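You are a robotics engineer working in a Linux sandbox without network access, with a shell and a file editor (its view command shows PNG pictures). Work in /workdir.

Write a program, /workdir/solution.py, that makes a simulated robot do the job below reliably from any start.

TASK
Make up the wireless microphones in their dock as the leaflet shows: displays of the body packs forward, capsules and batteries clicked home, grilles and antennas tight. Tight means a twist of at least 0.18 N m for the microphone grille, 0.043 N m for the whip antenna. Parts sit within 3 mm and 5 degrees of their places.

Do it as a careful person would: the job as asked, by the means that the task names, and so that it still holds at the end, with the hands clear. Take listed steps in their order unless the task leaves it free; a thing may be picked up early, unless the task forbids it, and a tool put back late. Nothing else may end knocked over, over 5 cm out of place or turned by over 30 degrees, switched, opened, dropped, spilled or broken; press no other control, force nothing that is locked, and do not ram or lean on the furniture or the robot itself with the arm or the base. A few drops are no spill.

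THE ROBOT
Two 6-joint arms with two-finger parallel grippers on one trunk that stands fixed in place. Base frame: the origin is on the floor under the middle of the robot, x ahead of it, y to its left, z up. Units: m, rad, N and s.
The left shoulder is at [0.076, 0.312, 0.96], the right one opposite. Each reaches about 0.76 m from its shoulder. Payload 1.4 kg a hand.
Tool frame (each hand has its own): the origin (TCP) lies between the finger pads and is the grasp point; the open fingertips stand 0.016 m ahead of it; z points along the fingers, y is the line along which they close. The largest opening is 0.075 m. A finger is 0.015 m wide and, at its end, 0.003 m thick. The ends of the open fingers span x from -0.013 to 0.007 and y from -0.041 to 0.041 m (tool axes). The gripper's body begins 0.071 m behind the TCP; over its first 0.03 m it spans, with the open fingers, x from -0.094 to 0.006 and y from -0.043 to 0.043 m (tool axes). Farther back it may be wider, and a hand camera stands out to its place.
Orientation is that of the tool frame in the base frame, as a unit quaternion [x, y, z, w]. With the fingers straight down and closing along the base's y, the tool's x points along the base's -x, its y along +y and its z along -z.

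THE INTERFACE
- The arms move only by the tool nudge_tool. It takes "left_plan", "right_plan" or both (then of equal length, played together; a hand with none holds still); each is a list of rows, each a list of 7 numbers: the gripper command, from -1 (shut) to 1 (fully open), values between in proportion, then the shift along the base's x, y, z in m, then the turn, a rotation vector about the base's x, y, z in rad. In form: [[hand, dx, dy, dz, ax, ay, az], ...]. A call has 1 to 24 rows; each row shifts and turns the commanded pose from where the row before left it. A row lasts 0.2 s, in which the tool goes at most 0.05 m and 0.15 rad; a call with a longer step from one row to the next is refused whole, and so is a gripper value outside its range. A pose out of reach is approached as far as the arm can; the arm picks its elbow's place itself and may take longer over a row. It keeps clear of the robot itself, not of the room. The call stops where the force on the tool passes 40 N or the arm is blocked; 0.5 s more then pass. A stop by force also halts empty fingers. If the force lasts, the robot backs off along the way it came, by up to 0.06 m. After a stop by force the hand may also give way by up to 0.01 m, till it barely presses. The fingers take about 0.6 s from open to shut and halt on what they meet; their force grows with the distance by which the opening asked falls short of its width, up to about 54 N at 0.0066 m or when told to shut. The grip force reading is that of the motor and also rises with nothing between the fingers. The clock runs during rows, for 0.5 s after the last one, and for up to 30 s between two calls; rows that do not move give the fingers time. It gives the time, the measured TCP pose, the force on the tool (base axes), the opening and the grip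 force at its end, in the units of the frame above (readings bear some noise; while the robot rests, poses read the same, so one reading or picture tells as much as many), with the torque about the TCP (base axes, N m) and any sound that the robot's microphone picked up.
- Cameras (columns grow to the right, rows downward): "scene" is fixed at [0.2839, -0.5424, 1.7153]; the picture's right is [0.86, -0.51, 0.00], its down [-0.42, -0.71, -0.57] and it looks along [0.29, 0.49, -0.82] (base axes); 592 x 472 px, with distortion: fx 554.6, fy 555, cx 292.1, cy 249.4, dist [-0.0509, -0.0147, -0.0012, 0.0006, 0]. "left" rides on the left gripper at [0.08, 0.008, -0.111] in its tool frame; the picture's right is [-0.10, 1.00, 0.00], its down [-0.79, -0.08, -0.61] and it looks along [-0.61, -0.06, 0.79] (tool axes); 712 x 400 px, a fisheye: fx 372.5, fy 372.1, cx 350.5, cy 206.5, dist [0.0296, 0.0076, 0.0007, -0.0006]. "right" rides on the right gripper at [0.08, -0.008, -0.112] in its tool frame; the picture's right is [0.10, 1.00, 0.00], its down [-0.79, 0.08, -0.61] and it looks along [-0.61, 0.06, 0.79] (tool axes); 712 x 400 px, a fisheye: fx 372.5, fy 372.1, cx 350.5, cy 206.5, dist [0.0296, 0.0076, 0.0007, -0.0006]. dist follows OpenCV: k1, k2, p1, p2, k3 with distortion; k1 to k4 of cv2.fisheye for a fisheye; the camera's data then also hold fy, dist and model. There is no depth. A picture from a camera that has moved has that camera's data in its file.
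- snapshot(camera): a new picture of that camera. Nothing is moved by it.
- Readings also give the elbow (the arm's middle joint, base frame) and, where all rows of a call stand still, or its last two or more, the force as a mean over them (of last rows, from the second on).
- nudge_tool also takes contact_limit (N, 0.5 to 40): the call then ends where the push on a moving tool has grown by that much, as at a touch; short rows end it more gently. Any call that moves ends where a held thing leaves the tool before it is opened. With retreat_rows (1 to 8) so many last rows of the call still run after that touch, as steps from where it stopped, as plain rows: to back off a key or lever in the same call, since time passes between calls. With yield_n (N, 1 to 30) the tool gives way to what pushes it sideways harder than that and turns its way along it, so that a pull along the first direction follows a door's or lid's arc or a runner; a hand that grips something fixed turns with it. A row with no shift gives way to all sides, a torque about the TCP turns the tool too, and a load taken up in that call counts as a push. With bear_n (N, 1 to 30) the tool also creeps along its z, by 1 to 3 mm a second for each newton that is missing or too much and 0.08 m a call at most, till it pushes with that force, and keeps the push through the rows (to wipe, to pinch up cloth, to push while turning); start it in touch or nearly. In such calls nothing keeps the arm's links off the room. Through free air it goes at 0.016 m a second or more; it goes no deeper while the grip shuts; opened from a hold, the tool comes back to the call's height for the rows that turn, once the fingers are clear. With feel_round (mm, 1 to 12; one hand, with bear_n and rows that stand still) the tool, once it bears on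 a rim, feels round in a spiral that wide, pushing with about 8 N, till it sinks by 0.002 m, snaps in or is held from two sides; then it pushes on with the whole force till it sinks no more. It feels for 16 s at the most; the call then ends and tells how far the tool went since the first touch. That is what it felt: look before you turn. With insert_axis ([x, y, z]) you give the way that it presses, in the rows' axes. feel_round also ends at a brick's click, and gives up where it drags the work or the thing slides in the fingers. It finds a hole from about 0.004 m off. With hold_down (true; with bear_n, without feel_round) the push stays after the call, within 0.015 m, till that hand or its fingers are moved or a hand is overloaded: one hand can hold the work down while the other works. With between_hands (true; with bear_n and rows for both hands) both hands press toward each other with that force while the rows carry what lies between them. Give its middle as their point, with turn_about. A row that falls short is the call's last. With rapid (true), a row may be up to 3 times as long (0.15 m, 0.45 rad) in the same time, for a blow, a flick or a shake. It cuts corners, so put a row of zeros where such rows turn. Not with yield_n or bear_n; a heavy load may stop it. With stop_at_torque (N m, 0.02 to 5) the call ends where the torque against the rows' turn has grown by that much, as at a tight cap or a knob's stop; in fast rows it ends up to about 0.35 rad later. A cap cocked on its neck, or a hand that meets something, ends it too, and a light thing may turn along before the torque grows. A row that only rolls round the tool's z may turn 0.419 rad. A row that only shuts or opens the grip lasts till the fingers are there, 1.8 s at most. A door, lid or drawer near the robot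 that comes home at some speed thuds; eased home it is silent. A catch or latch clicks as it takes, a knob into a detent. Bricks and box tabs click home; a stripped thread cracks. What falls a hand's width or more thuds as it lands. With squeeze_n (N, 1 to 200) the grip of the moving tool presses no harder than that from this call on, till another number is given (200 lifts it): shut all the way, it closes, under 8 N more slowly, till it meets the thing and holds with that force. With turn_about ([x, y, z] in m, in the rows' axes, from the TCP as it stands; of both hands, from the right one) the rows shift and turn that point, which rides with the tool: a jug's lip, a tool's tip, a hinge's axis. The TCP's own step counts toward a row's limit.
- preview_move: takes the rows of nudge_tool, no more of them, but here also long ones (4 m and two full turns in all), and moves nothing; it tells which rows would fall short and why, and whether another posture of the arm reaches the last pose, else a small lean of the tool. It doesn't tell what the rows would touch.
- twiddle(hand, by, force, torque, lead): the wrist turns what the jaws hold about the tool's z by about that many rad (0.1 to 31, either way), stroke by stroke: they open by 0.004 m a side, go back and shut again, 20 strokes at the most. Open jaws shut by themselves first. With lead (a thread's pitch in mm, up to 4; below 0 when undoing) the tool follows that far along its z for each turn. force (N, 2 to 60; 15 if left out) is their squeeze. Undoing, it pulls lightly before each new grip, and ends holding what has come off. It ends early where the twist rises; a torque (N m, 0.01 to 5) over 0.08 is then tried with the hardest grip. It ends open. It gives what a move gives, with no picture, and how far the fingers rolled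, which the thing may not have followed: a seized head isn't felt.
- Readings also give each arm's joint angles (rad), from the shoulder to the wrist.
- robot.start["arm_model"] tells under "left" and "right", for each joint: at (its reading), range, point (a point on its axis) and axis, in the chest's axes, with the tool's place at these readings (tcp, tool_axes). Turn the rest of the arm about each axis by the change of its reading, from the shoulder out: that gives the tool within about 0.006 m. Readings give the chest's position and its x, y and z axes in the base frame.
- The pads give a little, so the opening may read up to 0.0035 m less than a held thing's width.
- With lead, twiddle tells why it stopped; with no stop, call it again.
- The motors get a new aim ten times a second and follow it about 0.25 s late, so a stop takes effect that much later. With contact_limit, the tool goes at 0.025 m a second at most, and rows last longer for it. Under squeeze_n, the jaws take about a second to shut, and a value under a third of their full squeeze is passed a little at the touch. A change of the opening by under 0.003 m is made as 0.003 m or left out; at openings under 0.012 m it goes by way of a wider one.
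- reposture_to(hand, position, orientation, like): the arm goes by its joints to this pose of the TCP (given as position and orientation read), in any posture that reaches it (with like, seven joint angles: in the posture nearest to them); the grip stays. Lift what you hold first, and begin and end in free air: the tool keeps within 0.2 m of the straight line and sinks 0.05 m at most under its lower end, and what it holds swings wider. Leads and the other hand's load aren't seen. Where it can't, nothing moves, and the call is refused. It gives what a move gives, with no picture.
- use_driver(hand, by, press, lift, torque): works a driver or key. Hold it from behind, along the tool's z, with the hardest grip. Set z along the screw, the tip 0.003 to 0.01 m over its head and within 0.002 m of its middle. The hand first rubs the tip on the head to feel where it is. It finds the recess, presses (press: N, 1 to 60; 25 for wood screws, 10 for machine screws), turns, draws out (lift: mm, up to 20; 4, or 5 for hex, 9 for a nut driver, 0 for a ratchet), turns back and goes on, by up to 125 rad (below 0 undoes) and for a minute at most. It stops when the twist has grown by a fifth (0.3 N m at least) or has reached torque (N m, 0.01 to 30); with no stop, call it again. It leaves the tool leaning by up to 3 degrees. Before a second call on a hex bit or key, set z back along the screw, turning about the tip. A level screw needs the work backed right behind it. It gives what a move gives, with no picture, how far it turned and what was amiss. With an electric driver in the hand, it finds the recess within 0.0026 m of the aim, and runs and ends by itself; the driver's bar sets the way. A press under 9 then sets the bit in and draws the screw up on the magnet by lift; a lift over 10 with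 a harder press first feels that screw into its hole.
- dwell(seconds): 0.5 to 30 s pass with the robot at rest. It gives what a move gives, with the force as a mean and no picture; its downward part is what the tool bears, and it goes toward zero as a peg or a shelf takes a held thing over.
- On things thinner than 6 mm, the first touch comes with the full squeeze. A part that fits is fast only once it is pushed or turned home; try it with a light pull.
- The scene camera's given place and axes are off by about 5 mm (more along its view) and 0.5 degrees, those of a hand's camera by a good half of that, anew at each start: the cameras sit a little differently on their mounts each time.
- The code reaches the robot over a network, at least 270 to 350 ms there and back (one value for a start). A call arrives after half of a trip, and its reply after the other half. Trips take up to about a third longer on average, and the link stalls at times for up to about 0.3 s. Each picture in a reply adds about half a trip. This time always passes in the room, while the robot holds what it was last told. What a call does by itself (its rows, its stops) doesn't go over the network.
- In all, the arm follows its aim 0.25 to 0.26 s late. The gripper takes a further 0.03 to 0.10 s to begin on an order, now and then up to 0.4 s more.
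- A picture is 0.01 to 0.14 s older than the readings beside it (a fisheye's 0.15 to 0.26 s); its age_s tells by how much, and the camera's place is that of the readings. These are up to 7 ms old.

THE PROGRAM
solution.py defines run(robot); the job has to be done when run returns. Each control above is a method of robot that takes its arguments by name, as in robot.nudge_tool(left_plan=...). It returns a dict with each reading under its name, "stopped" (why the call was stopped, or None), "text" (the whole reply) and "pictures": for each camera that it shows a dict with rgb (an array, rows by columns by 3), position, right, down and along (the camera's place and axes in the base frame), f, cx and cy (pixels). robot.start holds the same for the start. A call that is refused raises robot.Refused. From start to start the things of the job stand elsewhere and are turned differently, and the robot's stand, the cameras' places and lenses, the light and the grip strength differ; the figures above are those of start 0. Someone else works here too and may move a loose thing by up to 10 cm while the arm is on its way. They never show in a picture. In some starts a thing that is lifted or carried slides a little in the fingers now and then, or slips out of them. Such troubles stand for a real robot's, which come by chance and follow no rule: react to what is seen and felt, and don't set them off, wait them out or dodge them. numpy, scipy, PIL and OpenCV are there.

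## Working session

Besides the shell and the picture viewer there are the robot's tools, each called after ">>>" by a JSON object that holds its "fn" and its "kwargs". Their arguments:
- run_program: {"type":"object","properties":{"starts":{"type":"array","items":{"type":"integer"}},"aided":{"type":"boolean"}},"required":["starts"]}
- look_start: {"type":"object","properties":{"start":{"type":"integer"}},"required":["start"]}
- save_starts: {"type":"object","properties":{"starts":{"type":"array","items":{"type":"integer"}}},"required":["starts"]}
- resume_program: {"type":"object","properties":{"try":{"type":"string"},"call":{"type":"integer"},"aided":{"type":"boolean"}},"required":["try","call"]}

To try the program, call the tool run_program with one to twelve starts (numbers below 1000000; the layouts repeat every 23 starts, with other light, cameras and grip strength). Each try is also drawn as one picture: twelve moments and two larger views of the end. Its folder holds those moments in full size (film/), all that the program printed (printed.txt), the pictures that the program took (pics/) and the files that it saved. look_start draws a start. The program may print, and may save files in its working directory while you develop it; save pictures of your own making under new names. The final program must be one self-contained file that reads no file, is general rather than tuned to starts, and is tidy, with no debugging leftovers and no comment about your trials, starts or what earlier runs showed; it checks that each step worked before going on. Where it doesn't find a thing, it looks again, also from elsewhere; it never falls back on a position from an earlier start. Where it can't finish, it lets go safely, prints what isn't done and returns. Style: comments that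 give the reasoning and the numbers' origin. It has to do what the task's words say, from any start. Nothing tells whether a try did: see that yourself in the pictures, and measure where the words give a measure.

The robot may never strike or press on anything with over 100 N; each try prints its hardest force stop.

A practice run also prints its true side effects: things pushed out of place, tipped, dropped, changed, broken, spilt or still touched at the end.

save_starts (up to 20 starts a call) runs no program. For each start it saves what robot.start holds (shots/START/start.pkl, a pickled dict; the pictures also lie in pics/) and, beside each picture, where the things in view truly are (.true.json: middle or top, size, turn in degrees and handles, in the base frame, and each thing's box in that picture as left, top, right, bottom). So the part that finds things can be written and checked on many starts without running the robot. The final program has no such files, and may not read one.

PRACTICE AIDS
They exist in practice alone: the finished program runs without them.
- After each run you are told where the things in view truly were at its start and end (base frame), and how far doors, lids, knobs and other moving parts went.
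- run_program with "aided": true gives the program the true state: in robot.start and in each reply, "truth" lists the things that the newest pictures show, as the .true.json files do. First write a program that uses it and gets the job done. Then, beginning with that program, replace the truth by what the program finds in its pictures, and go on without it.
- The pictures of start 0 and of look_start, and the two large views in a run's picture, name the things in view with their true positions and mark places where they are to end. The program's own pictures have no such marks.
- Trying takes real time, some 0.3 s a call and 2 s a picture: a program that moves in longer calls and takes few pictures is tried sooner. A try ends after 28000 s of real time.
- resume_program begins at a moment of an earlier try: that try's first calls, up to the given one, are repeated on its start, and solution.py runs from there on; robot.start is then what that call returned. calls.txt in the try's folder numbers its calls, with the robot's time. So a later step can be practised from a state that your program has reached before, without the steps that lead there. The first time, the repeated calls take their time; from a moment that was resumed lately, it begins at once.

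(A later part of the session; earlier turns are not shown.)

View /workdir/view/a.png

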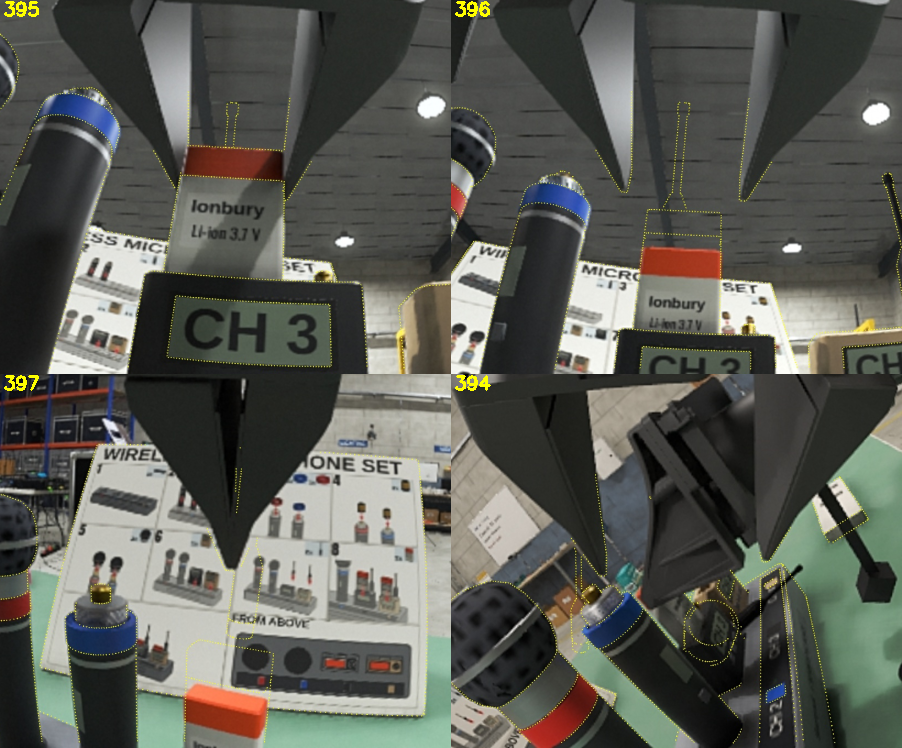

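```bash
cd /workdir && python3 - <<'EOF'
import pickle,glob
seen=set()
def walk(o,d=0):
    if isinstance(o,str):
        for l in o.split('\n'):
            if 'short' in l:
                k=''.join(c for c in l if not c.isdigit())[:60]
                if k not in seen: seen.add(k); print(l[:420])
    elif isinstance(o,dict):
        for k,v in o.items():
            if k not in('pictures','rgb','truth'): walk(v,d+1)
    elif isinstance(o,(list,tuple)) and d<4:
        for v in o: walk(v,d+1)
for f in glob.glob('runs/*/log.pkl'):
    try: walk(pickle.load(open(f,'rb')))
    except Exception as e: print(f,str(e)[:50])
EOF
grep -rh "short" runs/*/printed.txt runs/*/dbg.txt | sed 's/.*| \(left\|right\) hand/hand/' | sed 's/row [0-9, ]*(//' | tr -d '0-9' | cut -c1-260 | sort | uniq -c | sort -rn | head -5
```

```text
      4 hand would fall short: row : the arm would meet the o
      4 hand would fall short: row : the arm would meet th
      3 hand would fall short: row : the arm would meet the other
      3 hand would fall short: row : the arm would meet the othe
      2 hand would fall short: row : the arm would meet the other arm; short b
```

```bash
cd /workdir && cat > /tmp/e2.py <<'EOF'
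import sys; sys.path.insert(0,'/workdir/dev')
from ed import *
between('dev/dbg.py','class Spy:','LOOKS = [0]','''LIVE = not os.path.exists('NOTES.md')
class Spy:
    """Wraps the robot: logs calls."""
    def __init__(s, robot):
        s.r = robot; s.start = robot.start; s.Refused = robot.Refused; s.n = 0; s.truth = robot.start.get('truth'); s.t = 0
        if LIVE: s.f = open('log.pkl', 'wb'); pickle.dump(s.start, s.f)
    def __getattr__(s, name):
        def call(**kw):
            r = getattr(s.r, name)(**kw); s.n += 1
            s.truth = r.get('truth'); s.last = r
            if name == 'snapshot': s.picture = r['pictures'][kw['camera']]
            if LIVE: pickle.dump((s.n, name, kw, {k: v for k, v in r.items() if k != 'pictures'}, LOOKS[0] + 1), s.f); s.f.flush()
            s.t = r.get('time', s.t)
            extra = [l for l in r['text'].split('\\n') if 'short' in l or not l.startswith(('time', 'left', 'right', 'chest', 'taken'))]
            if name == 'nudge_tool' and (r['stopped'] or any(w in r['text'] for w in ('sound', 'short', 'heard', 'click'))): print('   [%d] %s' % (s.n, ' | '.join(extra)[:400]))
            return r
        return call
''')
edit('dev/dbg.py',
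("""    os.makedirs('ov', exist_ok=True)
    cv2.imwrite('ov/%03d.jpg' % k, overlay(view, bodies, len(self.things) + 2)[..., ::-1])
    pickle.dump(""","""    os.makedirs('ov' if LIVE else '/tmp/ov', exist_ok=True)
    cv2.imwrite(('ov/%03d.jpg' if LIVE else '/tmp/ov/%03d.jpg') % k, overlay(view, bodies, len(self.things) + 2)[..., ::-1])
    if LIVE: pickle.dump("""),
("""    with open('ck%d.pkl' % robot.n, 'wb') as f: P(f).dump(obj)
""","""    obj.world.view = None; obj.looks = LOOKS[0]
    if LIVE:
        with open('ck%d.pkl' % robot.n, 'wb') as f: P(f).dump(obj)
"""),
("""    return U(open(glob.glob('/workdir/runs/%s*/ck%d.pkl' % (run, n))[0], 'rb')).load()
""","""    job = U(open(glob.glob('/workdir/runs/%s*/ck%d.pkl' % (run, n))[0], 'rb')).load(); LOOKS[0] = getattr(job, 'looks', 0)
    return job
"""),
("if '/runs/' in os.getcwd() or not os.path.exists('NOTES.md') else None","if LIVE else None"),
("""    MISS.append(""","""    MISS.append("""))
edit('src/d_arm.py',
("""            # Friction explains a third of that at most: the arm has met something, or the robot held it back.
""","""            # Friction explains a third of that at most: the arm has met something, or the robot held it back.
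            print('   [%d] surprise' % self.robot.n, surprise * 1e3, jacobian(self.side, self.q)[:3] @ surprise * 1e3, 'q', self.q * 100, 'F', self.force)  # DEV
"""))
edit('src/e_sight.py',
("""        if sizes[0] < 5 * np.sqrt(len(things)):
            return True
""","""        doubt = np.median(np.linalg.norm((ways * sizes).reshape(len(things), -1), axis=1))  # pixels
        if doubt < 7:
            return True
"""),
("len(things), sizes[0] / np.sqrt(len(things))))  # DEV","len(things), doubt))  # DEV"),
("""        if gains.sum() < max(0.4 * shown.sum(), 2 * sizes[0] / np.sqrt(len(things))):
            return False
""","""        if gains.sum() < max(0.4 * shown.sum(), 1.6 * doubt):
            return doubt < 14
"""))
edit('src/g_skills.py',
("""        for arm in world.arms:
            self.park(arm)
        world.look()
""","""        if not world.things:
            world.look()  # the leaflet stands higher than the hands do at first
        for arm in world.arms:
            self.park(arm)
        world.look()
"""))
EOF
python3 /tmp/e2.py && cat > dev/x14.py <<'EOF'
def run(robot):
    job = Job(Spy(robot)); job.attend_to(job.dock); w = job.world
    for a in w.arms: job.park(a)
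    builtins.print('t=%.0f looks=%d lost=%s' % (w.robot.t, LOOKS[0], [t.name for t in w.lost]))
EOF
dev/build.sh dev/x14.py
```

```text
(no output)
```

>>> {"fn": "run_program", "kwargs": {"starts": [52,58,59,60,61,62,64,65,66,67,68,50]}}

```text
start 52: the program ran to its end; ended at 66 s after 24 calls; force stops 0; side effects: none; picture: runs/041_start52/film.png
truly, at the start (base frame, m): charging dock middle [0.583, 0.03, 0.765], turned -74.0 degrees; microphone handle middle [0.46, 0.257, 0.758], turned -81.0 degrees; red channel ring middle [0.444, -0.122, 0.748], turned 129.0 degrees; microphone handle middle [0.522, 0.374, 0.758], turned -117.0 degrees; blue channel ring middle [0.374, 0.156, 0.748], turned 8.0 degrees; black body pack middle [0.36, -0.289, 0.786], turned 108.0 degrees; beige body pack middle [0.52, -0.373, 0.786], turned -153.0 degrees; microphone capsule middle [0.411, 0.044, 0.752], turned -65.0 degrees; microphone grille middle [0.542, -0.206, 0.77], turned -169.0 degrees; microphone capsule middle [0.363, 0.06, 0.752], turned 179.0 degrees; microphone grille middle [0.353, -0.207, 0.77], turned 176.0 degrees; whip antenna middle [0.43, -0.226, 0.788], turned -90.0 degrees; slim battery middle [0.644, -0.193, 0.749], turned -41.0 degrees; whip antenna middle [0.43, -0.266, 0.788], turned -90.0 degrees; slim battery middle [0.608, -0.288, 0.749], turned 89.0 degrees; parts holder middle [0.43, -0.288, 0.75], turned -90.0 degrees
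truly, at the end (base frame, m): charging dock middle [0.583, 0.03, 0.765], turned -74.0 degrees; microphone handle middle [0.46, 0.257, 0.758], turned -81.0 degrees; red channel ring middle [0.444, -0.122, 0.748], turned 129.0 degrees; microphone handle middle [0.522, 0.374, 0.758], turned -117.0 degrees; blue channel ring middle [0.374, 0.156, 0.748], turned 8.0 degrees; black body pack middle [0.36, -0.289, 0.786], turned 108.0 degrees; beige body pack middle [0.52, -0.373, 0.786], turned -153.0 degrees; microphone capsule middle [0.411, 0.044, 0.752], turned -65.0 degrees; microphone grille middle [0.542, -0.206, 0.77], turned -169.0 degrees; microphone capsule middle [0.363, 0.06, 0.752], turned 179.0 degrees; microphone grille middle [0.353, -0.207, 0.77], turned 176.0 degrees; whip antenna middle [0.43, -0.226, 0.788], turned -90.0 degrees; slim battery middle [0.644, -0.193, 0.749], turned -41.0 degrees; whip antenna middle [0.43, -0.266, 0.788], turned -90.0 degrees; slim battery middle [0.608, -0.288, 0.749], turned 89.0 degrees; parts holder middle [0.43, -0.288, 0.75], turned -90.0 degrees
t=66 looks=10 lost=[]

start 58: the program ran to its end; ended at 111 s after 37 calls; force stops 0; side effects: none; picture: runs/041_start58/film.png
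truly, at the start (base frame, m): charging dock middle [0.63, -0.16, 0.765], turned 98.0 degrees; microphone handle middle [0.501, 0.048, 0.758], turned -84.0 degrees; red channel ring middle [0.35, 0.028, 0.748], turned 6.0 degrees; microphone handle middle [0.611, 0.157, 0.758], turned -127.0 degrees; blue channel ring middle [0.512, -0.195, 0.748], turned -105.0 degrees; black body pack middle [0.363, -0.173, 0.786], turned -177.0 degrees; beige body pack middle [0.623, -0.527, 0.786], turned -8.0 degrees; microphone capsule middle [0.421, -0.079, 0.752], turned 159.0 degrees; microphone grille middle [0.573, -0.428, 0.77], turned -156.0 degrees; microphone capsule middle [0.511, -0.285, 0.752], turned 147.0 degrees; microphone grille middle [0.493, -0.061, 0.77], turned 108.0 degrees; whip antenna middle [0.437, -0.36, 0.788], turned -85.0 degrees; slim battery middle [0.37, -0.372, 0.749], turned 168.0 degrees; whip antenna middle [0.44, -0.4, 0.788], turned -85.0 degrees; slim battery middle [0.528, -0.587, 0.749], turned 48.0 degrees; parts holder middle [0.442, -0.422, 0.75], turned -85.0 degrees
truly, at the end (base frame, m): charging dock middle [0.63, -0.16, 0.765], turned 98.0 degrees; microphone handle middle [0.501, 0.048, 0.758], turned -84.0 degrees; red channel ring middle [0.35, 0.028, 0.748], turned 6.0 degrees; microphone handle middle [0.611, 0.157, 0.758], turned -127.0 degrees; blue channel ring middle [0.512, -0.195, 0.748], turned -105.0 degrees; black body pack middle [0.363, -0.173, 0.786], turned -177.0 degrees; beige body pack middle [0.623, -0.527, 0.786], turned -8.0 degrees; microphone capsule middle [0.421, -0.079, 0.752], turned 159.0 degrees; microphone grille middle [0.573, -0.428, 0.77], turned -156.0 degrees; microphone capsule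 middle [0.511, -0.285, 0.752], turned 147.0 degrees; microphone grille middle [0.493, -0.061, 0.77], turned 108.0 degrees; whip antenna middle [0.437, -0.36, 0.788], turned -85.0 degrees; slim battery middle [0.37, -0.372, 0.749], turned 168.0 degrees; whip antenna middle [0.44, -0.4, 0.788], turned -85.0 degrees; slim battery middle [0.528, -0.587, 0.749], turned 48.0 degrees; parts holder middle [0.442, -0.422, 0.75], turned -85.0 degrees
t=110 looks=15 lost=[]

start 59: the program ran to its end; ended at 68 s after 24 calls; force stops 0; side effects: none; picture: runs/041_start59/film.png
truly, at the start (base frame, m): charging dock middle [0.607, -0.019, 0.765], turned 102.0 degrees; microphone handle middle [0.425, 0.204, 0.758], turned -93.0 degrees; red channel ring middle [0.425, 0.385, 0.748], turned 43.0 degrees; microphone handle middle [0.604, 0.308, 0.758], turned -92.0 degrees; blue channel ring middle [0.467, 0.102, 0.748], turned 165.0 degrees; black body pack middle [0.631, -0.294, 0.786], turned -30.0 degrees; beige body pack middle [0.381, -0.135, 0.786], turned -24.0 degrees; microphone capsule middle [0.454, 0.019, 0.752], turned 34.0 degrees; microphone grille middle [0.389, -0.229, 0.77], turned 2.0 degrees; microphone capsule middle [0.374, 0.028, 0.752], turned 97.0 degrees; microphone grille middle [0.651, -0.427, 0.77], turned -171.0 degrees; whip antenna middle [0.468, -0.275, 0.788], turned -90.0 degrees; slim battery middle [0.344, -0.35, 0.749], turned 111.0 degrees; whip antenna middle [0.468, -0.315, 0.788], turned -90.0 degrees; slim battery middle [0.374, -0.489, 0.749], turned 119.0 degrees; parts holder middle [0.468, -0.337, 0.75], turned -90.0 degrees
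truly, at the end (base frame, m): charging dock middle [0.607, -0.019, 0.765], turned 102.0 degrees; microphone handle middle [0.425, 0.204, 0.758], turned -93.0 degrees; red channel ring middle [0.425, 0.385, 0.748], turned 43.0 degrees; microphone handle middle [0.604, 0.308, 0.758], turned -92.0 degrees; blue channel ring middle [0.467, 0.102, 0.748], turned 165.0 degrees; black body pack middle [0.631, -0.294, 0.786], turned -30.0 degrees; beige body pack middle [0.381, -0.135, 0.786], turned -24.0 degrees; microphone capsule middle [0.454, 0.019, 0.752], turned 34.0 degrees; microphone grille middle [0.389, -0.229, 0.77], turned 2.0 degrees; microphone capsule middle [0.374, 0.028, 0.752], turned 97.0 degrees; microphone grille middle [0.651, -0.427, 0.77], turned -171.0 degrees; whip antenna middle [0.468, -0.275, 0.788], turned -90.0 degrees; slim battery middle [0.344, -0.35, 0.749], turned 111.0 degrees; whip antenna middle [0.468, -0.315, 0.788], turned -90.0 degrees; slim battery middle [0.374, -0.489, 0.749], turned 119.0 degrees; parts holder middle [0.468, -0.337, 0.75], turned -90.0 degrees
t=68 looks=10 lost=[]

start 60: the program ran to its end; ended at 161 s after 58 calls; force stops 0; side effects: none; picture: runs/041_start60/film.png
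truly, at the start (base frame, m): charging dock middle [0.56, 0.016, 0.765], turned 62.0 degrees; microphone handle middle [0.426, 0.248, 0.758], turned -93.0 degrees; red channel ring middle [0.297, 0.22, 0.748], turned -141.0 degrees; microphone handle middle [0.403, 0.364, 0.758], turned -84.0 degrees; blue channel ring middle [0.391, 0.146, 0.748], turned -19.0 degrees; black body pack middle [0.403, -0.454, 0.786], turned 79.0 degrees; beige body pack middle [0.632, -0.329, 0.786], turned 17.0 degrees; microphone capsule middle [0.382, 0.043, 0.752], turned 66.0 degrees; microphone grille middle [0.306, -0.27, 0.77], turned 2.0 degrees; microphone capsule middle [0.499, -0.2, 0.752], turned 117.0 degrees; microphone grille middle [0.306, -0.342, 0.77], turned -69.0 degrees; whip antenna middle [0.386, -0.198, 0.788], turned -88.0 degrees; slim battery middle [0.362, -0.035, 0.749], turned 174.0 degrees; whip antenna middle [0.387, -0.238, 0.788], turned -88.0 degrees; slim battery middle [0.593, -0.244, 0.749], turned -13.0 degrees; parts holder middle [0.388, -0.26, 0.75], turned -88.0 degrees
truly, at the end (base frame, m): charging dock middle [0.56, 0.016, 0.765], turned 62.0 degrees; microphone handle middle [0.426, 0.248, 0.758], turned -93.0 degrees; red channel ring middle [0.297, 0.22, 0.748], turned -141.0 degrees; microphone handle middle [0.403, 0.364, 0.758], turned -84.0 degrees; blue channel ring middle [0.391, 0.146, 0.748], turned -19.0 degrees; black body pack middle [0.403, -0.454, 0.786], turned 79.0 degrees; beige body pack middle [0.632, -0.329, 0.786], turned 17.0 degrees; microphone capsule middle [0.382, 0.043, 0.752], turned 66.0 degrees; microphone grille middle [0.306, -0.27, 0.77], turned 2.0 degrees; microphone capsule middle [0.499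, -0.2, 0.752], turned 117.0 degrees; microphone grille middle [0.306, -0.342, 0.77], turned -69.0 degrees; whip antenna middle [0.386, -0.198, 0.788], turned -88.0 degrees; slim battery middle [0.362, -0.035, 0.749], turned 174.0 degrees; whip antenna middle [0.387, -0.238, 0.788], turned -88.0 degrees; slim battery middle [0.593, -0.244, 0.749], turned -13.0 degrees; parts holder middle [0.388, -0.26, 0.75], turned -88.0 degrees
t=161 looks=24 lost=[]

start 61: the program ran to its end; ended at 67 s after 24 calls; force stops 0; side effects: none; picture: runs/041_start61/film.png
truly, at the start (base frame, m): charging dock middle [0.436, -0.158, 0.765], turned -146.0 degrees; microphone handle middle [0.255, 0.036, 0.758], turned -78.0 degrees; red channel ring middle [0.468, 0.209, 0.748], turned 139.0 degrees; microphone handle middle [0.273, 0.153, 0.758], turned -68.0 degrees; blue channel ring middle [0.207, -0.271, 0.748], turned 158.0 degrees; black body pack middle [0.215, -0.157, 0.786], turned 22.0 degrees; beige body pack middle [0.522, -0.498, 0.786], turned -92.0 degrees; microphone capsule middle [0.202, -0.064, 0.752], turned 176.0 degrees; microphone grille middle [0.201, -0.425, 0.77], turned 84.0 degrees; microphone capsule middle [0.467, 0.017, 0.752], turned 92.0 degrees; microphone grille middle [0.208, -0.553, 0.77], turned 128.0 degrees; whip antenna middle [0.295, -0.349, 0.788], turned -64.0 degrees; slim battery middle [0.49, -0.349, 0.749], turned -61.0 degrees; whip antenna middle [0.313, -0.385, 0.788], turned -64.0 degrees; slim battery middle [0.294, -0.544, 0.749], turned -57.0 degrees; parts holder middle [0.322, -0.405, 0.75], turned -64.0 degrees
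truly, at the end (base frame, m): charging dock middle [0.436, -0.158, 0.765], turned -146.0 degrees; microphone handle middle [0.255, 0.036, 0.758], turned -78.0 degrees; red channel ring middle [0.468, 0.209, 0.748], turned 139.0 degrees; microphone handle middle [0.273, 0.153, 0.758], turned -68.0 degrees; blue channel ring middle [0.207, -0.271, 0.748], turned 158.0 degrees; black body pack middle [0.215, -0.157, 0.786], turned 22.0 degrees; beige body pack middle [0.522, -0.498, 0.786], turned -92.0 degrees; microphone capsule middle [0.202, -0.064, 0.752], turned 176.0 degrees; microphone grille middle [0.201, -0.425, 0.77], turned 84.0 degrees; microphone grille middle [0.208, -0.553, 0.77], turned 128.0 degrees; whip antenna middle [0.295, -0.349, 0.788], turned -64.0 degrees; slim battery middle [0.49, -0.349, 0.749], turned -61.0 degrees; whip antenna middle [0.313, -0.385, 0.788], turned -64.0 degrees; slim battery middle [0.294, -0.544, 0.749], turned -57.0 degrees; parts holder middle [0.322, -0.405, 0.75], turned -64.0 degrees
t=66 looks=10 lost=[]

start 62: the program ran to its end; ended at 64 s after 24 calls; force stops 0; side effects: none; picture: runs/041_start62/film.png
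truly, at the start (base frame, m): charging dock middle [0.661, 0.022, 0.765], turned 80.0 degrees; microphone handle middle [0.51, 0.237, 0.758], turned -92.0 degrees; red channel ring middle [0.381, 0.437, 0.748], turned 18.0 degrees; microphone handle middle [0.483, 0.325, 0.758], turned -101.0 degrees; blue channel ring middle [0.46, -0.162, 0.748], turned 173.0 degrees; black body pack middle [0.519, -0.453, 0.786], turned -168.0 degrees; beige body pack middle [0.366, -0.449, 0.786], turned -10.0 degrees; microphone capsule middle [0.374, -0.029, 0.752], turned 6.0 degrees; microphone grille middle [0.474, 0.16, 0.77], turned -168.0 degrees; microphone capsule middle [0.357, 0.04, 0.752], turned -164.0 degrees; microphone grille middle [0.353, -0.149, 0.77], turned 58.0 degrees; whip antenna middle [0.442, -0.237, 0.788], turned -97.0 degrees; slim battery middle [0.454, -0.056, 0.749], turned -127.0 degrees; whip antenna middle [0.437, -0.276, 0.788], turned -97.0 degrees; slim battery middle [0.655, -0.224, 0.749], turned 139.0 degrees; parts holder middle [0.434, -0.298, 0.75], turned -97.0 degrees
truly, at the end (base frame, m): charging dock middle [0.661, 0.022, 0.765], turned 80.0 degrees; microphone handle middle [0.51, 0.237, 0.758], turned -92.0 degrees; red channel ring middle [0.381, 0.437, 0.748], turned 18.0 degrees; microphone handle middle [0.483, 0.325, 0.758], turned -101.0 degrees; blue channel ring middle [0.46, -0.162, 0.748], turned 173.0 degrees; black body pack middle [0.519, -0.453, 0.786], turned -168.0 degrees; beige body pack middle [0.366, -0.449, 0.786], turned -10.0 degrees; microphone capsule middle [0.374, -0.029, 0.752], turned 6.0 degrees; microphone grille middle [0.474, 0.16, 0.77], turned -168.0 degrees; microphone capsule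 middle [0.357, 0.04, 0.752], turned -164.0 degrees; microphone grille middle [0.353, -0.149, 0.77], turned 58.0 degrees; whip antenna middle [0.442, -0.237, 0.788], turned -97.0 degrees; slim battery middle [0.454, -0.056, 0.749], turned -127.0 degrees; whip antenna middle [0.437, -0.276, 0.788], turned -97.0 degrees; slim battery middle [0.655, -0.224, 0.749], turned 139.0 degrees; parts holder middle [0.434, -0.298, 0.75], turned -97.0 degrees
t=64 looks=10 lost=[]

start 64: the program ran to its end; ended at 65 s after 24 calls; force stops 0; side effects: none; picture: runs/041_start64/film.png
truly, at the start (base frame, m): charging dock middle [0.541, 0.038, 0.765], turned -83.0 degrees; microphone handle middle [0.441, 0.245, 0.758], turned -94.0 degrees; red channel ring middle [0.427, 0.054, 0.748], turned -150.0 degrees; microphone handle middle [0.579, 0.342, 0.758], turned -91.0 degrees; blue channel ring middle [0.365, 0.001, 0.748], turned 4.0 degrees; black body pack middle [0.459, -0.198, 0.786], turned 104.0 degrees; beige body pack middle [0.367, -0.334, 0.786], turned -2.0 degrees; microphone capsule middle [0.435, 0.163, 0.752], turned -90.0 degrees; microphone grille middle [0.685, -0.062, 0.77], turned 113.0 degrees; microphone capsule middle [0.38, 0.112, 0.752], turned -38.0 degrees; microphone grille middle [0.686, -0.151, 0.77], turned 176.0 degrees; whip antenna middle [0.454, -0.285, 0.788], turned -81.0 degrees; slim battery middle [0.604, -0.218, 0.749], turned -17.0 degrees; whip antenna middle [0.46, -0.325, 0.788], turned -81.0 degrees; slim battery middle [0.367, -0.22, 0.749], turned 71.0 degrees; parts holder middle [0.463, -0.346, 0.75], turned -81.0 degrees
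truly, at the end (base frame, m): charging dock middle [0.541, 0.038, 0.765], turned -83.0 degrees; microphone handle middle [0.441, 0.245, 0.758], turned -94.0 degrees; red channel ring middle [0.427, 0.054, 0.748], turned -150.0 degrees; microphone handle middle [0.579, 0.342, 0.758], turned -91.0 degrees; blue channel ring middle [0.365, 0.001, 0.748], turned 4.0 degrees; black body pack middle [0.459, -0.198, 0.786], turned 104.0 degrees; beige body pack middle [0.367, -0.334, 0.786], turned -2.0 degrees; microphone capsule middle [0.435, 0.163, 0.752], turned -90.0 degrees; microphone grille middle [0.685, -0.062, 0.77], turned 113.0 degrees; microphone capsule middle [0.38, 0.112, 0.752], turned -38.0 degrees; microphone grille middle [0.686, -0.151, 0.77], turned 176.0 degrees; whip antenna middle [0.454, -0.285, 0.788], turned -81.0 degrees; slim battery middle [0.604, -0.218, 0.749], turned -17.0 degrees; whip antenna middle [0.46, -0.325, 0.788], turned -81.0 degrees; slim battery middle [0.367, -0.22, 0.749], turned 71.0 degrees; parts holder middle [0.463, -0.346, 0.75], turned -81.0 degrees
t=65 looks=10 lost=[]

start 65: the program ran to its end; ended at 64 s after 24 calls; force stops 0; side effects: none; picture: runs/041_start65/film.png
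truly, at the start (base frame, m): charging dock middle [0.609, 0.036, 0.765], turned -107.0 degrees; microphone handle middle [0.493, 0.263, 0.758], turned -85.0 degrees; red channel ring middle [0.393, -0.027, 0.748], turned -138.0 degrees; microphone handle middle [0.478, 0.354, 0.758], turned -106.0 degrees; blue channel ring middle [0.447, 0.152, 0.748], turned 13.0 degrees; black body pack middle [0.622, -0.219, 0.786], turned -9.0 degrees; beige body pack middle [0.352, -0.323, 0.786], turned 135.0 degrees; microphone capsule middle [0.498, -0.198, 0.752], turned 150.0 degrees; microphone grille middle [0.571, -0.296, 0.77], turned 140.0 degrees; microphone capsule middle [0.455, 0.042, 0.752], turned -16.0 degrees; microphone grille middle [0.431, -0.123, 0.77], turned -30.0 degrees; whip antenna middle [0.43, -0.226, 0.788], turned -90.0 degrees; slim battery middle [0.352, -0.108, 0.749], turned 162.0 degrees; whip antenna middle [0.43, -0.266, 0.788], turned -90.0 degrees; slim battery middle [0.497, -0.29, 0.749], turned 7.0 degrees; parts holder middle [0.43, -0.288, 0.75], turned -90.0 degrees
truly, at the end (base frame, m): charging dock middle [0.609, 0.036, 0.765], turned -107.0 degrees; microphone handle middle [0.493, 0.263, 0.758], turned -85.0 degrees; red channel ring middle [0.393, -0.027, 0.748], turned -138.0 degrees; microphone handle middle [0.478, 0.354, 0.758], turned -106.0 degrees; blue channel ring middle [0.447, 0.152, 0.748], turned 13.0 degrees; black body pack middle [0.622, -0.219, 0.786], turned -9.0 degrees; beige body pack middle [0.352, -0.323, 0.786], turned 135.0 degrees; microphone capsule middle [0.498, -0.198, 0.752], turned 150.0 degrees; microphone grille middle [0.571, -0.296, 0.77], turned 140.0 degrees; microphone capsule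 middle [0.455, 0.042, 0.752], turned -16.0 degrees; microphone grille middle [0.431, -0.123, 0.77], turned -30.0 degrees; whip antenna middle [0.43, -0.226, 0.788], turned -90.0 degrees; slim battery middle [0.352, -0.108, 0.749], turned 162.0 degrees; whip antenna middle [0.43, -0.266, 0.788], turned -90.0 degrees; slim battery middle [0.497, -0.29, 0.749], turned 7.0 degrees; parts holder middle [0.43, -0.288, 0.75], turned -90.0 degrees
t=64 looks=10 lost=[]

start 66: the program ran to its end; ended at 150 s after 56 calls; force stops 0; side effects: none; picture: runs/041_start66/film.png
truly, at the start (base frame, m): charging dock middle [0.581, 0.122, 0.765], turned -58.0 degrees; microphone handle middle [0.392, 0.238, 0.758], turned -35.0 degrees; red channel ring middle [0.316, -0.004, 0.748], turned -78.0 degrees; microphone handle middle [0.284, 0.257, 0.758], turned -41.0 degrees; blue channel ring middle [0.331, 0.084, 0.748], turned 136.0 degrees; black body pack middle [0.39, 0.1, 0.786], turned -46.0 degrees; beige body pack middle [0.386, -0.058, 0.786], turned 72.0 degrees; microphone capsule middle [0.185, 0.094, 0.752], turned -147.0 degrees; microphone grille middle [0.625, -0.144, 0.77], turned 108.0 degrees; microphone capsule middle [0.295, 0.118, 0.752], turned -123.0 degrees; microphone grille middle [0.433, 0.007, 0.77], turned 132.0 degrees; whip antenna middle [0.484, -0.137, 0.788], turned -40.0 degrees; slim battery middle [0.736, -0.276, 0.749], turned 46.0 degrees; whip antenna middle [0.515, -0.163, 0.788], turned -40.0 degrees; slim battery middle [0.651, -0.237, 0.749], turned 133.0 degrees
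truly, at the end (base frame, m): charging dock middle [0.581, 0.122, 0.765], turned -58.0 degrees; microphone handle middle [0.392, 0.238, 0.758], turned -35.0 degrees; red channel ring middle [0.316, -0.004, 0.748], turned -78.0 degrees; microphone handle middle [0.284, 0.257, 0.758], turned -41.0 degrees; blue channel ring middle [0.331, 0.084, 0.748], turned 136.0 degrees; black body pack middle [0.39, 0.1, 0.786], turned -46.0 degrees; beige body pack middle [0.386, -0.058, 0.786], turned 72.0 degrees; microphone capsule middle [0.185, 0.094, 0.752], turned -147.0 degrees; microphone grille middle [0.625, -0.144, 0.77], turned 108.0 degrees; microphone capsule middle [0.295, 0.118, 0.752], turned -123.0 degrees; microphone grille middle [0.433, 0.007, 0.77], turned 132.0 degrees; whip antenna middle [0.484, -0.137, 0.788], turned -40.0 degrees; slim battery middle [0.736, -0.276, 0.749], turned 46.0 degrees; whip antenna middle [0.515, -0.163, 0.788], turned -40.0 degrees; slim battery middle [0.651, -0.237, 0.749], turned 133.0 degrees
t=150 looks=22 lost=['antenna', 'capsule']

start 67: the program ran to its end; ended at 177 s after 62 calls; force stops 0; side effects: none; picture: runs/041_start67/film.png
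truly, at the start (base frame, m): charging dock middle [0.505, 0.052, 0.765], turned -86.0 degrees; microphone handle middle [0.529, 0.254, 0.758], turned -91.0 degrees; red channel ring middle [0.384, 0.125, 0.748], turned -10.0 degrees; microphone handle middle [0.47, 0.351, 0.758], turned -101.0 degrees; blue channel ring middle [0.374, 0.036, 0.748], turned -19.0 degrees; black body pack middle [0.666, -0.385, 0.786], turned -41.0 degrees; beige body pack middle [0.649, -0.277, 0.786], turned 139.0 degrees; microphone capsule middle [0.536, -0.173, 0.752], turned -172.0 degrees; microphone grille middle [0.394, -0.139, 0.77], turned 159.0 degrees; microphone capsule middle [0.607, 0.139, 0.752], turned -84.0 degrees; microphone grille middle [0.559, -0.262, 0.77], turned -64.0 degrees; whip antenna middle [0.47, -0.216, 0.788], turned -97.0 degrees; slim battery middle [0.368, -0.268, 0.749], turned -52.0 degrees; whip antenna middle [0.465, -0.256, 0.788], turned -97.0 degrees; slim battery middle [0.471, -0.449, 0.749], turned 77.0 degrees; parts holder middle [0.462, -0.278, 0.75], turned -97.0 degrees
truly, at the end (base frame, m): charging dock middle [0.505, 0.052, 0.765], turned -86.0 degrees; microphone handle middle [0.529, 0.254, 0.758], turned -91.0 degrees; red channel ring middle [0.384, 0.125, 0.748], turned -10.0 degrees; microphone handle middle [0.47, 0.351, 0.758], turned -101.0 degrees; blue channel ring middle [0.374, 0.036, 0.748], turned -19.0 degrees; black body pack middle [0.666, -0.385, 0.786], turned -41.0 degrees; beige body pack middle [0.649, -0.277, 0.786], turned 139.0 degrees; microphone capsule middle [0.536, -0.173, 0.752], turned -172.0 degrees; microphone grille middle [0.394, -0.139, 0.77], turned 159.0 degrees; microphone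 capsule middle [0.607, 0.139, 0.752], turned -84.0 degrees; microphone grille middle [0.559, -0.262, 0.77], turned -64.0 degrees; whip antenna middle [0.47, -0.216, 0.788], turned -97.0 degrees; slim battery middle [0.368, -0.268, 0.749], turned -52.0 degrees; whip antenna middle [0.465, -0.256, 0.788], turned -97.0 degrees; slim battery middle [0.471, -0.449, 0.749], turned 77.0 degrees; parts holder middle [0.462, -0.278, 0.75], turned -97.0 degrees
t=177 looks=26 lost=['antenna']

start 68: the program ran to its end; ended at 79 s after 24 calls; force stops 0; side effects: none; picture: runs/041_start68/film.png
truly, at the start (base frame, m): charging dock middle [0.539, -0.056, 0.765], turned 72.0 degrees; microphone handle middle [0.418, 0.153, 0.758], turned -89.0 degrees; red channel ring middle [0.278, -0.045, 0.748], turned -136.0 degrees; microphone handle middle [0.477, 0.256, 0.758], turned -122.0 degrees; blue channel ring middle [0.246, 0.151, 0.748], turned -123.0 degrees; black body pack middle [0.381, -0.224, 0.786], turned -10.0 degrees; beige body pack middle [0.57, -0.415, 0.786], turned -67.0 degrees; microphone capsule middle [0.334, 0.006, 0.752], turned 8.0 degrees; microphone grille middle [0.363, -0.114, 0.77], turned 178.0 degrees; microphone capsule middle [0.282, 0.041, 0.752], turned 23.0 degrees; microphone grille middle [0.242, -0.342, 0.77], turned 140.0 degrees; whip antenna middle [0.323, -0.345, 0.788], turned -82.0 degrees; slim battery middle [0.528, -0.303, 0.749], turned 16.0 degrees; whip antenna middle [0.329, -0.385, 0.788], turned -82.0 degrees; slim battery middle [0.448, -0.421, 0.749], turned 21.0 degrees; parts holder middle [0.332, -0.406, 0.75], turned -82.0 degrees
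truly, at the end (base frame, m): charging dock middle [0.539, -0.056, 0.765], turned 72.0 degrees; microphone handle middle [0.418, 0.153, 0.758], turned -89.0 degrees; red channel ring middle [0.278, -0.045, 0.748], turned -136.0 degrees; microphone handle middle [0.477, 0.256, 0.758], turned -122.0 degrees; blue channel ring middle [0.246, 0.151, 0.748], turned -123.0 degrees; black body pack middle [0.381, -0.224, 0.786], turned -10.0 degrees; beige body pack middle [0.57, -0.415, 0.786], turned -67.0 degrees; microphone capsule middle [0.334, 0.006, 0.752], turned 8.0 degrees; microphone grille middle [0.363, -0.114, 0.77], turned 178.0 degrees; microphone capsule middle [0.282, 0.041, 0.752], turned 23.0 degrees; microphone grille middle [0.242, -0.342, 0.77], turned 140.0 degrees; whip antenna middle [0.323, -0.345, 0.788], turned -82.0 degrees; slim battery middle [0.528, -0.303, 0.749], turned 16.0 degrees; whip antenna middle [0.329, -0.385, 0.788], turned -82.0 degrees; slim battery middle [0.448, -0.421, 0.749], turned 21.0 degrees; parts holder middle [0.332, -0.406, 0.75], turned -82.0 degrees
t=79 looks=10 lost=[]

start 50: the program ran to its end; ended at 76 s after 24 calls; force stops 0; side effects: none; picture: runs/041_start50/film.png
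truly, at the start (base frame, m): charging dock middle [0.561, 0.292, 0.765], turned 9.0 degrees; microphone handle middle [0.511, 0.409, 0.758], turned -88.0 degrees; red channel ring middle [0.585, 0.532, 0.748], turned 86.0 degrees; microphone handle middle [0.491, 0.476, 0.758], turned -93.0 degrees; blue channel ring middle [0.461, -0.004, 0.748], turned 73.0 degrees; black body pack middle [0.398, -0.281, 0.786], turned -139.0 degrees; beige body pack middle [0.552, 0.041, 0.786], turned 100.0 degrees; microphone capsule middle [0.416, 0.08, 0.752], turned -6.0 degrees; microphone grille middle [0.625, 0.164, 0.77], turned 43.0 degrees; microphone capsule middle [0.483, 0.127, 0.752], turned -147.0 degrees; microphone grille middle [0.686, 0.063, 0.77], turned 79.0 degrees; whip antenna middle [0.519, -0.074, 0.788], turned -106.0 degrees; slim battery middle [0.497, -0.314, 0.749], turned -37.0 degrees; whip antenna middle [0.507, -0.113, 0.788], turned -106.0 degrees; slim battery middle [0.357, -0.108, 0.749], turned -76.0 degrees; parts holder middle [0.501, -0.134, 0.75], turned -106.0 degrees
truly, at the end (base frame, m): charging dock middle [0.561, 0.292, 0.765], turned 9.0 degrees; microphone handle middle [0.511, 0.409, 0.758], turned -88.0 degrees; red channel ring middle [0.585, 0.532, 0.748], turned 86.0 degrees; microphone handle middle [0.491, 0.476, 0.758], turned -93.0 degrees; blue channel ring middle [0.461, -0.004, 0.748], turned 73.0 degrees; black body pack middle [0.398, -0.281, 0.786], turned -139.0 degrees; beige body pack middle [0.552, 0.041, 0.786], turned 100.0 degrees; microphone capsule middle [0.416, 0.08, 0.752], turned -6.0 degrees; microphone grille middle [0.625, 0.164, 0.77], turned 43.0 degrees; microphone capsule middle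 [0.483, 0.127, 0.752], turned -147.0 degrees; microphone grille middle [0.686, 0.063, 0.77], turned 79.0 degrees; whip antenna middle [0.519, -0.074, 0.788], turned -106.0 degrees; slim battery middle [0.497, -0.314, 0.749], turned -37.0 degrees; whip antenna middle [0.507, -0.113, 0.788], turned -106.0 degrees; slim battery middle [0.357, -0.108, 0.749], turned -76.0 degrees
t=75 looks=10 lost=[]
```

```bash
cd /workdir
cat > /tmp/e3.py <<'EOF'
import sys; sys.path.insert(0,'/workdir/dev')
from ed import *
edit('dev/offline.py',("class Fake:",'''def read_log(d):
    f=open(d+'/log.pkl','rb'); out=[]
    while True:
        try: out.append(pickle.load(f))
        except (EOFError,pickle.UnpicklingError): return out[0],out[1:]
class Tape:
    """Plays a run's replies back, whatever is asked."""
    class Refused(Exception): pass
    def __init__(s,run,at=0):
        s.d=sorted(glob.glob(f'/workdir/runs/{run}*'))[-1]; s.start,log=read_log(s.d); s.log=[e for e in log if e[0]>at]
    def __getattr__(s,name):
        def call(**kw):
            if not s.log: raise SystemExit('tape ended')
            n,nm,k,r,look=s.log.pop(0)
            if nm!=name: raise SystemExit('tape diverged at %d'%n)
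            return dict(r,pictures={k['camera']:pickle.load(open(f'{s.d}/ov/{look:03d}.pkl','rb'))['picture']} if nm=='snapshot' else {})
        return call
class Fake:'''))
edit('dev/fnd.py',
("""        s.start,s.out=pickle.load(open(sorted(glob.glob(f'/workdir/runs/*_start{n}/survey.pkl'))[-1],'rb'))
""","""        old=glob.glob(f'/workdir/runs/*_start{n}/survey.pkl')
        if old: s.start,s.out=pickle.load(open(old[-1],'rb'))
        else:
            d=sorted(glob.glob(f'/workdir/runs/*_start{n}'))[0 if int(n)!=40 and int(n)!=49 else -1]; s.start,log=read_log(d); s.out=[]; last=s.start
            for _,name,kw,r,look in log:
                if name!='snapshot': last=r
                elif len(s.out)<10: s.out.append(dict(camera=kw['camera'],picture=pickle.load(open(f'{d}/ov/{look:03d}.pkl','rb'))['picture'],reply=last,lean=[np.zeros(6)]*2))
"""),
("np.hstack(ims[i:i+3]) for i in range(0,9,3)","np.hstack(ims[-9:][i:i+3]) for i in range(0,9,3)"))
EOF
python3 /tmp/e3.py; cat > dev/fall.sh <<'EOF'
#!/bin/sh
cd /workdir; export OPENBLAS_NUM_THREADS=1
L=${@:-23 24 25 26 27 28 30 31 32 33 34 50 52 58 59 60 61 62 64 65 66 67 68}; L=$(echo $L | tr ' ' '\n'); A=$(echo "$L" | awk 'NR%2'); B=$(echo "$L" | awk 'NR%2==0')
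python3 dev/fnd.py $A > /tmp/o1 2>&1 & python3 dev/fnd.py $B > /tmp/o2 2>&1; wait; cat /tmp/o1 /tmp/o2 | grep -v "^   register" | sort -n | cut -c1-220
EOF
dev/fall.sh
```

```text
23 9s rms 0.8 lost [] off []
24 13s rms 0.4 lost ['battery'] off []
25 9s rms 1.1 lost [] off ['capsule 3 tilt0/90']
26 18s rms 0.8 lost [] off []
27 11s rms 0.7 lost [] off []
28 10s rms 0.9 lost ['grille'] off []
30 13s rms 0.5 lost [] off []
31 9s rms 3.6 lost [] off ['handle 24 yaw-175', 'handle 7', 'black pack 4', 'grille 5', 'grille 4', 'blue ring 5', 'red ring 5']
32 12s rms 1.0 lost [] off ['grille 3']
33 12s rms 1.0 lost [] off []
34 10s rms 0.9 lost [] off []
50 18s rms 1.0 lost ['antenna', 'antenna'] off ['handle 3']
52 9s rms 0.8 lost [] off []
58 13s rms 0.7 lost ['antenna'] off []
59 11s rms 2.3 lost [] off ['handle 21', 'handle 5', 'red ring 4', 'blue ring 3']
60 12s rms 2.1 lost ['antenna', 'battery'] off ['handle 6']
61 11s rms 1.5 lost [] off ['capsule 4 tilt0/90']
62 9s rms 0.8 lost [] off []
64 10s rms 0.6 lost [] off []
65 9s rms 0.9 lost [] off []
66 11s rms 1.9 lost ['battery'] off ['capsule 5 tilt0/90', 'antenna 371 tilt90/0']
67 21s rms 0.6 lost ['antenna', 'antenna'] off []
68 30s rms 0.8 lost [] off []
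```

```bash
cd /workdir && cat > dev/t22.py <<'EOF'
# t22.py START shape-name: per look, rating/polish of the true-place guess(es); crops -> view/a.png
from fnd import *
n,name=sys.argv[1:3]; ims=[]
def hook(w,seen,o):
    v=w.view; c=Canvas(v); cam={a.side:a.camera for a in w.arms}.get(o['camera'],w.scene); w.hide_robot(c,cam)
    if w.bare.sum()<100: return
    c.keep_to(CELLS[w.bare][:,:2])
    for t in w.things:
        if not t.name.startswith(name): c.paint(t.shape,t.T)
    T=[x for x in w.robot.truth if TRUE_SHAPES.get(x['name']) and TRUE_SHAPES[x['name']].name.startswith(name)]; shape=TRUE_SHAPES[T[0]['name']]
    P={tuple(x['centre'][:2]) for x in T}; th=Thing(Estimate(),shape); w.lost.append(th)
    G=w.guesses(c,th,CELLS[w.bare][:,:2]); w.lost.remove(th)
    for p in sorted(P):
        px=v.project(np.array([*p,T[0]['centre'][2]]))
        if not v.shows(px,5): continue
        g=[x for x in G if np.linalg.norm(place(x[1],shape.centre)[:2]-p)<.012+.15*shape.radius]
        s=''
        for odds,TT,par in g[:3]:
            r=Rating._make(a[0] for a in c.rate(shape,TT[None])); e=Estimate(); tr_=Frame(e,None,TT,spread_of(.4,.7) if par else RESTING*4,shape)
            _,ln,ag=fit_edges(v,Frame(e,None,v.T,np.zeros(6)),[tr_],w.screens(v,[t for t in w.things if t.shape is shape]))
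            s+=' [z%.0f ev%.0f/%.0f sh%.1f m%.2f | %.0f/%.2f free%.2f]'%(TT[2,2],*r[:4],ln[0],ag[0],c.stands_free(shape,tr_.T))
        if o['camera']!='x': print(len(ims),o['camera'][0],p,s)
        R=int(max(1.3*shape.radius/v.grain(np.array([*p,.76])),14)); im=cv2.getRectSubPix(v.rgb,(2*R,2*R),tuple(map(float,px))); ims.append(cv2.putText(cv2.resize(im,(160,160),interpolation=cv2.INTER_CUBIC),str(len(ims)),(2,14),0,.5,(255,0,255),2))
    print('   have',[(t.middle[:2]*1e3).round().tolist()+[round(t.T[2,2])] for t in w.all(shape)])
replay(n,hook=hook)
while len(ims)%8: ims.append(0*ims[0])
cv2.imwrite('view/a.png',np.vstack([np.hstack(ims[i:i+8]) for i in range(0,len(ims),8)])[...,::-1])
EOF
export OPENBLAS_NUM_THREADS=1; python3 dev/t22.py 67 antenna | grep -v register | uniq | cut -c1-170
```

```text
0 s (0.465, -0.256) 
1 s (0.47, -0.216) 
   have []
2 s (0.465, -0.256) 
3 s (0.47, -0.216) 
   have []
4 l (0.465, -0.256) 
5 l (0.47, -0.216) 
   have []
6 l (0.465, -0.256) 
7 l (0.47, -0.216) 
   have []
8 r (0.465, -0.256)  [z1 ev-2/52 sh1.0 m0.65 | 17/0.98 free1.00]
9 r (0.47, -0.216)  [z1 ev5/51 sh1.0 m0.87 | 10/1.00 free1.00]
   have []
10 r (0.465, -0.256)  [z1 ev-4/61 sh1.0 m0.53 | 21/1.00 free1.00]
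11 r (0.47, -0.216)  [z1 ev-11/65 sh1.0 m0.32 | 21/1.00 free1.00]
   have []
12 r (0.465, -0.256)  [z1 ev-19/103 sh0.8 m0.30 | 36/1.00 free1.00]
13 r (0.47, -0.216)  [z0 ev2/13 sh0.1 m0.98 | 8/0.12 free0.98] [z1 ev-9/114 sh0.9 m0.39 | 42/1.00 free1.00]
   have []
14 r (0.465, -0.256)  [z1 ev0/0 sh0.0 m0.00 | 0/0.00 free0.00]
15 r (0.47, -0.216)  [z1 ev0/0 sh0.0 m0.00 | 0/0.00 free0.00]
   have []
67 25s rms 0.7 lost ['antenna', 'antenna'] off []
```

View /workdir/view/a.png

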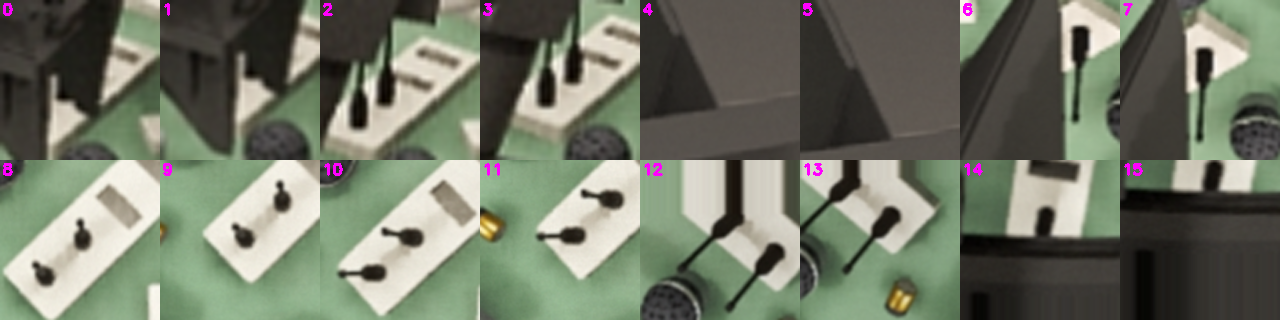

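```bash
cd /workdir && python3 - <<'EOF'
import sys; sys.path.insert(0,'/workdir/dev')
from ed import *
edit('src/c_vision2.py',
("""    light = tints[..., 2] - expected[..., 2]
    return (hue_miss(tints, expected, 0.6, 1.35) / (0.06 + 0.06 * np.hypot(expected[..., 0], expected[..., 1])) ** 2
""","""    light = tints[..., 2] - expected[..., 2]
    # The hue of a dark thing is little more than the light's cast and the camera's grain.
    spread = 0.06 + 0.06 * np.hypot(expected[..., 0], expected[..., 1]) + 0.1 * np.maximum(4.5 - expected[..., 2], 0)
    return (hue_miss(tints, expected, 0.6, 1.35) / spread ** 2
"""))
EOF
dev/fall.sh | grep -v "lost \[\] off \[\]"; export OPENBLAS_NUM_THREADS=1; python3 dev/t22.py 60 battery | grep -v register | uniq | cut -c1-170
```

```text
24 17s rms 0.4 lost ['battery'] off []
60 14s rms 0.9 lost ['battery'] off []
61 10s rms 2.2 lost [] off ['handle 20', 'handle 5', 'capsule 4', 'red ring 3']
65 8s rms 1.9 lost [] off ['handle 6', 'handle 3']
66 10s rms 1.8 lost ['battery'] off ['capsule 5 tilt0/90']
67 16s rms 0.8 lost [] off ['antenna 442 tilt90/0']
68 28s rms 1.8 lost [] off ['handle 6']
0 s (0.362, -0.035) 
1 s (0.593, -0.244) 
   have []
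2 s (0.362, -0.035)  [z0 ev176/210 sh1.0 m0.96 | 14/0.94 free0.99] [z1 ev11/123 sh1.0 m0.42 | 8/0.55 free0.75] [z-1 ev83/128 sh1.0 m0.81 | 8/0.52 free0.70]
3 s (0.593, -0.244)  [z0 ev122/159 sh1.0 m0.93 | 11/0.93 free0.97] [z1 ev37/123 sh1.0 m0.61 | 9/0.45 free0.78] [z0 ev81/125 sh1.0 m0.83 | 11/0.65 free0.93]
   have [[357.0, -40.0, 0], [586.0, -253.0, 0]]
   have [[362.0, -45.0, 0], [591.0, -259.0, 0]]
4 l (0.362, -0.035)  [z0 ev588/688 sh1.0 m1.00 | 53/0.96 free0.98] [z0 ev590/688 sh1.0 m0.98 | 53/0.96 free0.99] [z1 ev98/569 sh1.0 m0.53 | 37/0.22 free0.80]
5 l (0.593, -0.244)  [z0 ev140/170 sh0.5 m0.96 | 14/0.35 free0.56] [z0 ev140/162 sh0.5 m0.98 | 13/0.67 free0.50] [z0 ev146/215 sh0.7 m0.89 | 21/0.79 free0.83]
   have [[359.0, -40.0, 0], [590.0, -253.0, 0]]
6 l (0.362, -0.035)  [z0 ev857/1009 sh1.0 m0.95 | 51/0.87 free0.97] [z1 ev47/754 sh1.0 m0.47 | 42/0.07 free0.65] [z-1 ev372/784 sh1.0 m0.72 | 47/0.19 free0.64]
7 l (0.593, -0.244)  [z0 ev206/327 sh1.0 m0.84 | 29/0.74 free0.97] [z0 ev205/327 sh1.0 m0.83 | 29/0.81 free0.98] [z0 ev203/327 sh1.0 m0.84 | 29/0.73 free0.97]
   have [[358.0, -40.0, 0], [588.0, -253.0, 0]]
   have [[359.0, -39.0, 0], [589.0, -252.0, 0]]
8 r (0.593, -0.244)  [z0 ev482/628 sh0.5 m0.90 | 48/0.94 free0.81] [z0 ev290/335 sh0.5 m0.96 | 39/0.74 free0.66]
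   have [[357.0, -35.0, 0], [587.0, -248.0, 0]]
9 r (0.362, -0.035)  [z0 ev714/908 sh1.0 m0.94 | 50/0.92 free0.96] [z0 ev713/902 sh1.0 m0.92 | 50/0.92 free0.96] [z1 ev347/609 sh1.0 m0.75 | 42/0.36 free0.69]
   have [[356.0, -36.0, 0], [586.0, -249.0, 0]]
10 r (0.362, -0.035)  [z0 ev1119/1282 sh1.0 m0.97 | 49/0.86 free0.97] [z1 ev257/748 sh1.0 m0.59 | 46/0.19 free0.56] [z0 ev550/801 sh1.0 m0.83 | 47/0.43 free0.66]
11 r (0.593, -0.244)  [z0 ev510/693 sh1.0 m0.89 | 46/0.85 free0.97] [z0 ev227/663 sh1.0 m0.62 | 41/0.22 free0.77] [z1 ev41/708 sh1.0 m0.49 | 42/0.23 free0.82]
   have [[356.0, -37.0, 0], [585.0, -249.0, 0]]
12 r (0.593, -0.244) 
   have [[356.0, -37.0, 0]]
60 18s rms 1.2 lost ['battery'] off []
```

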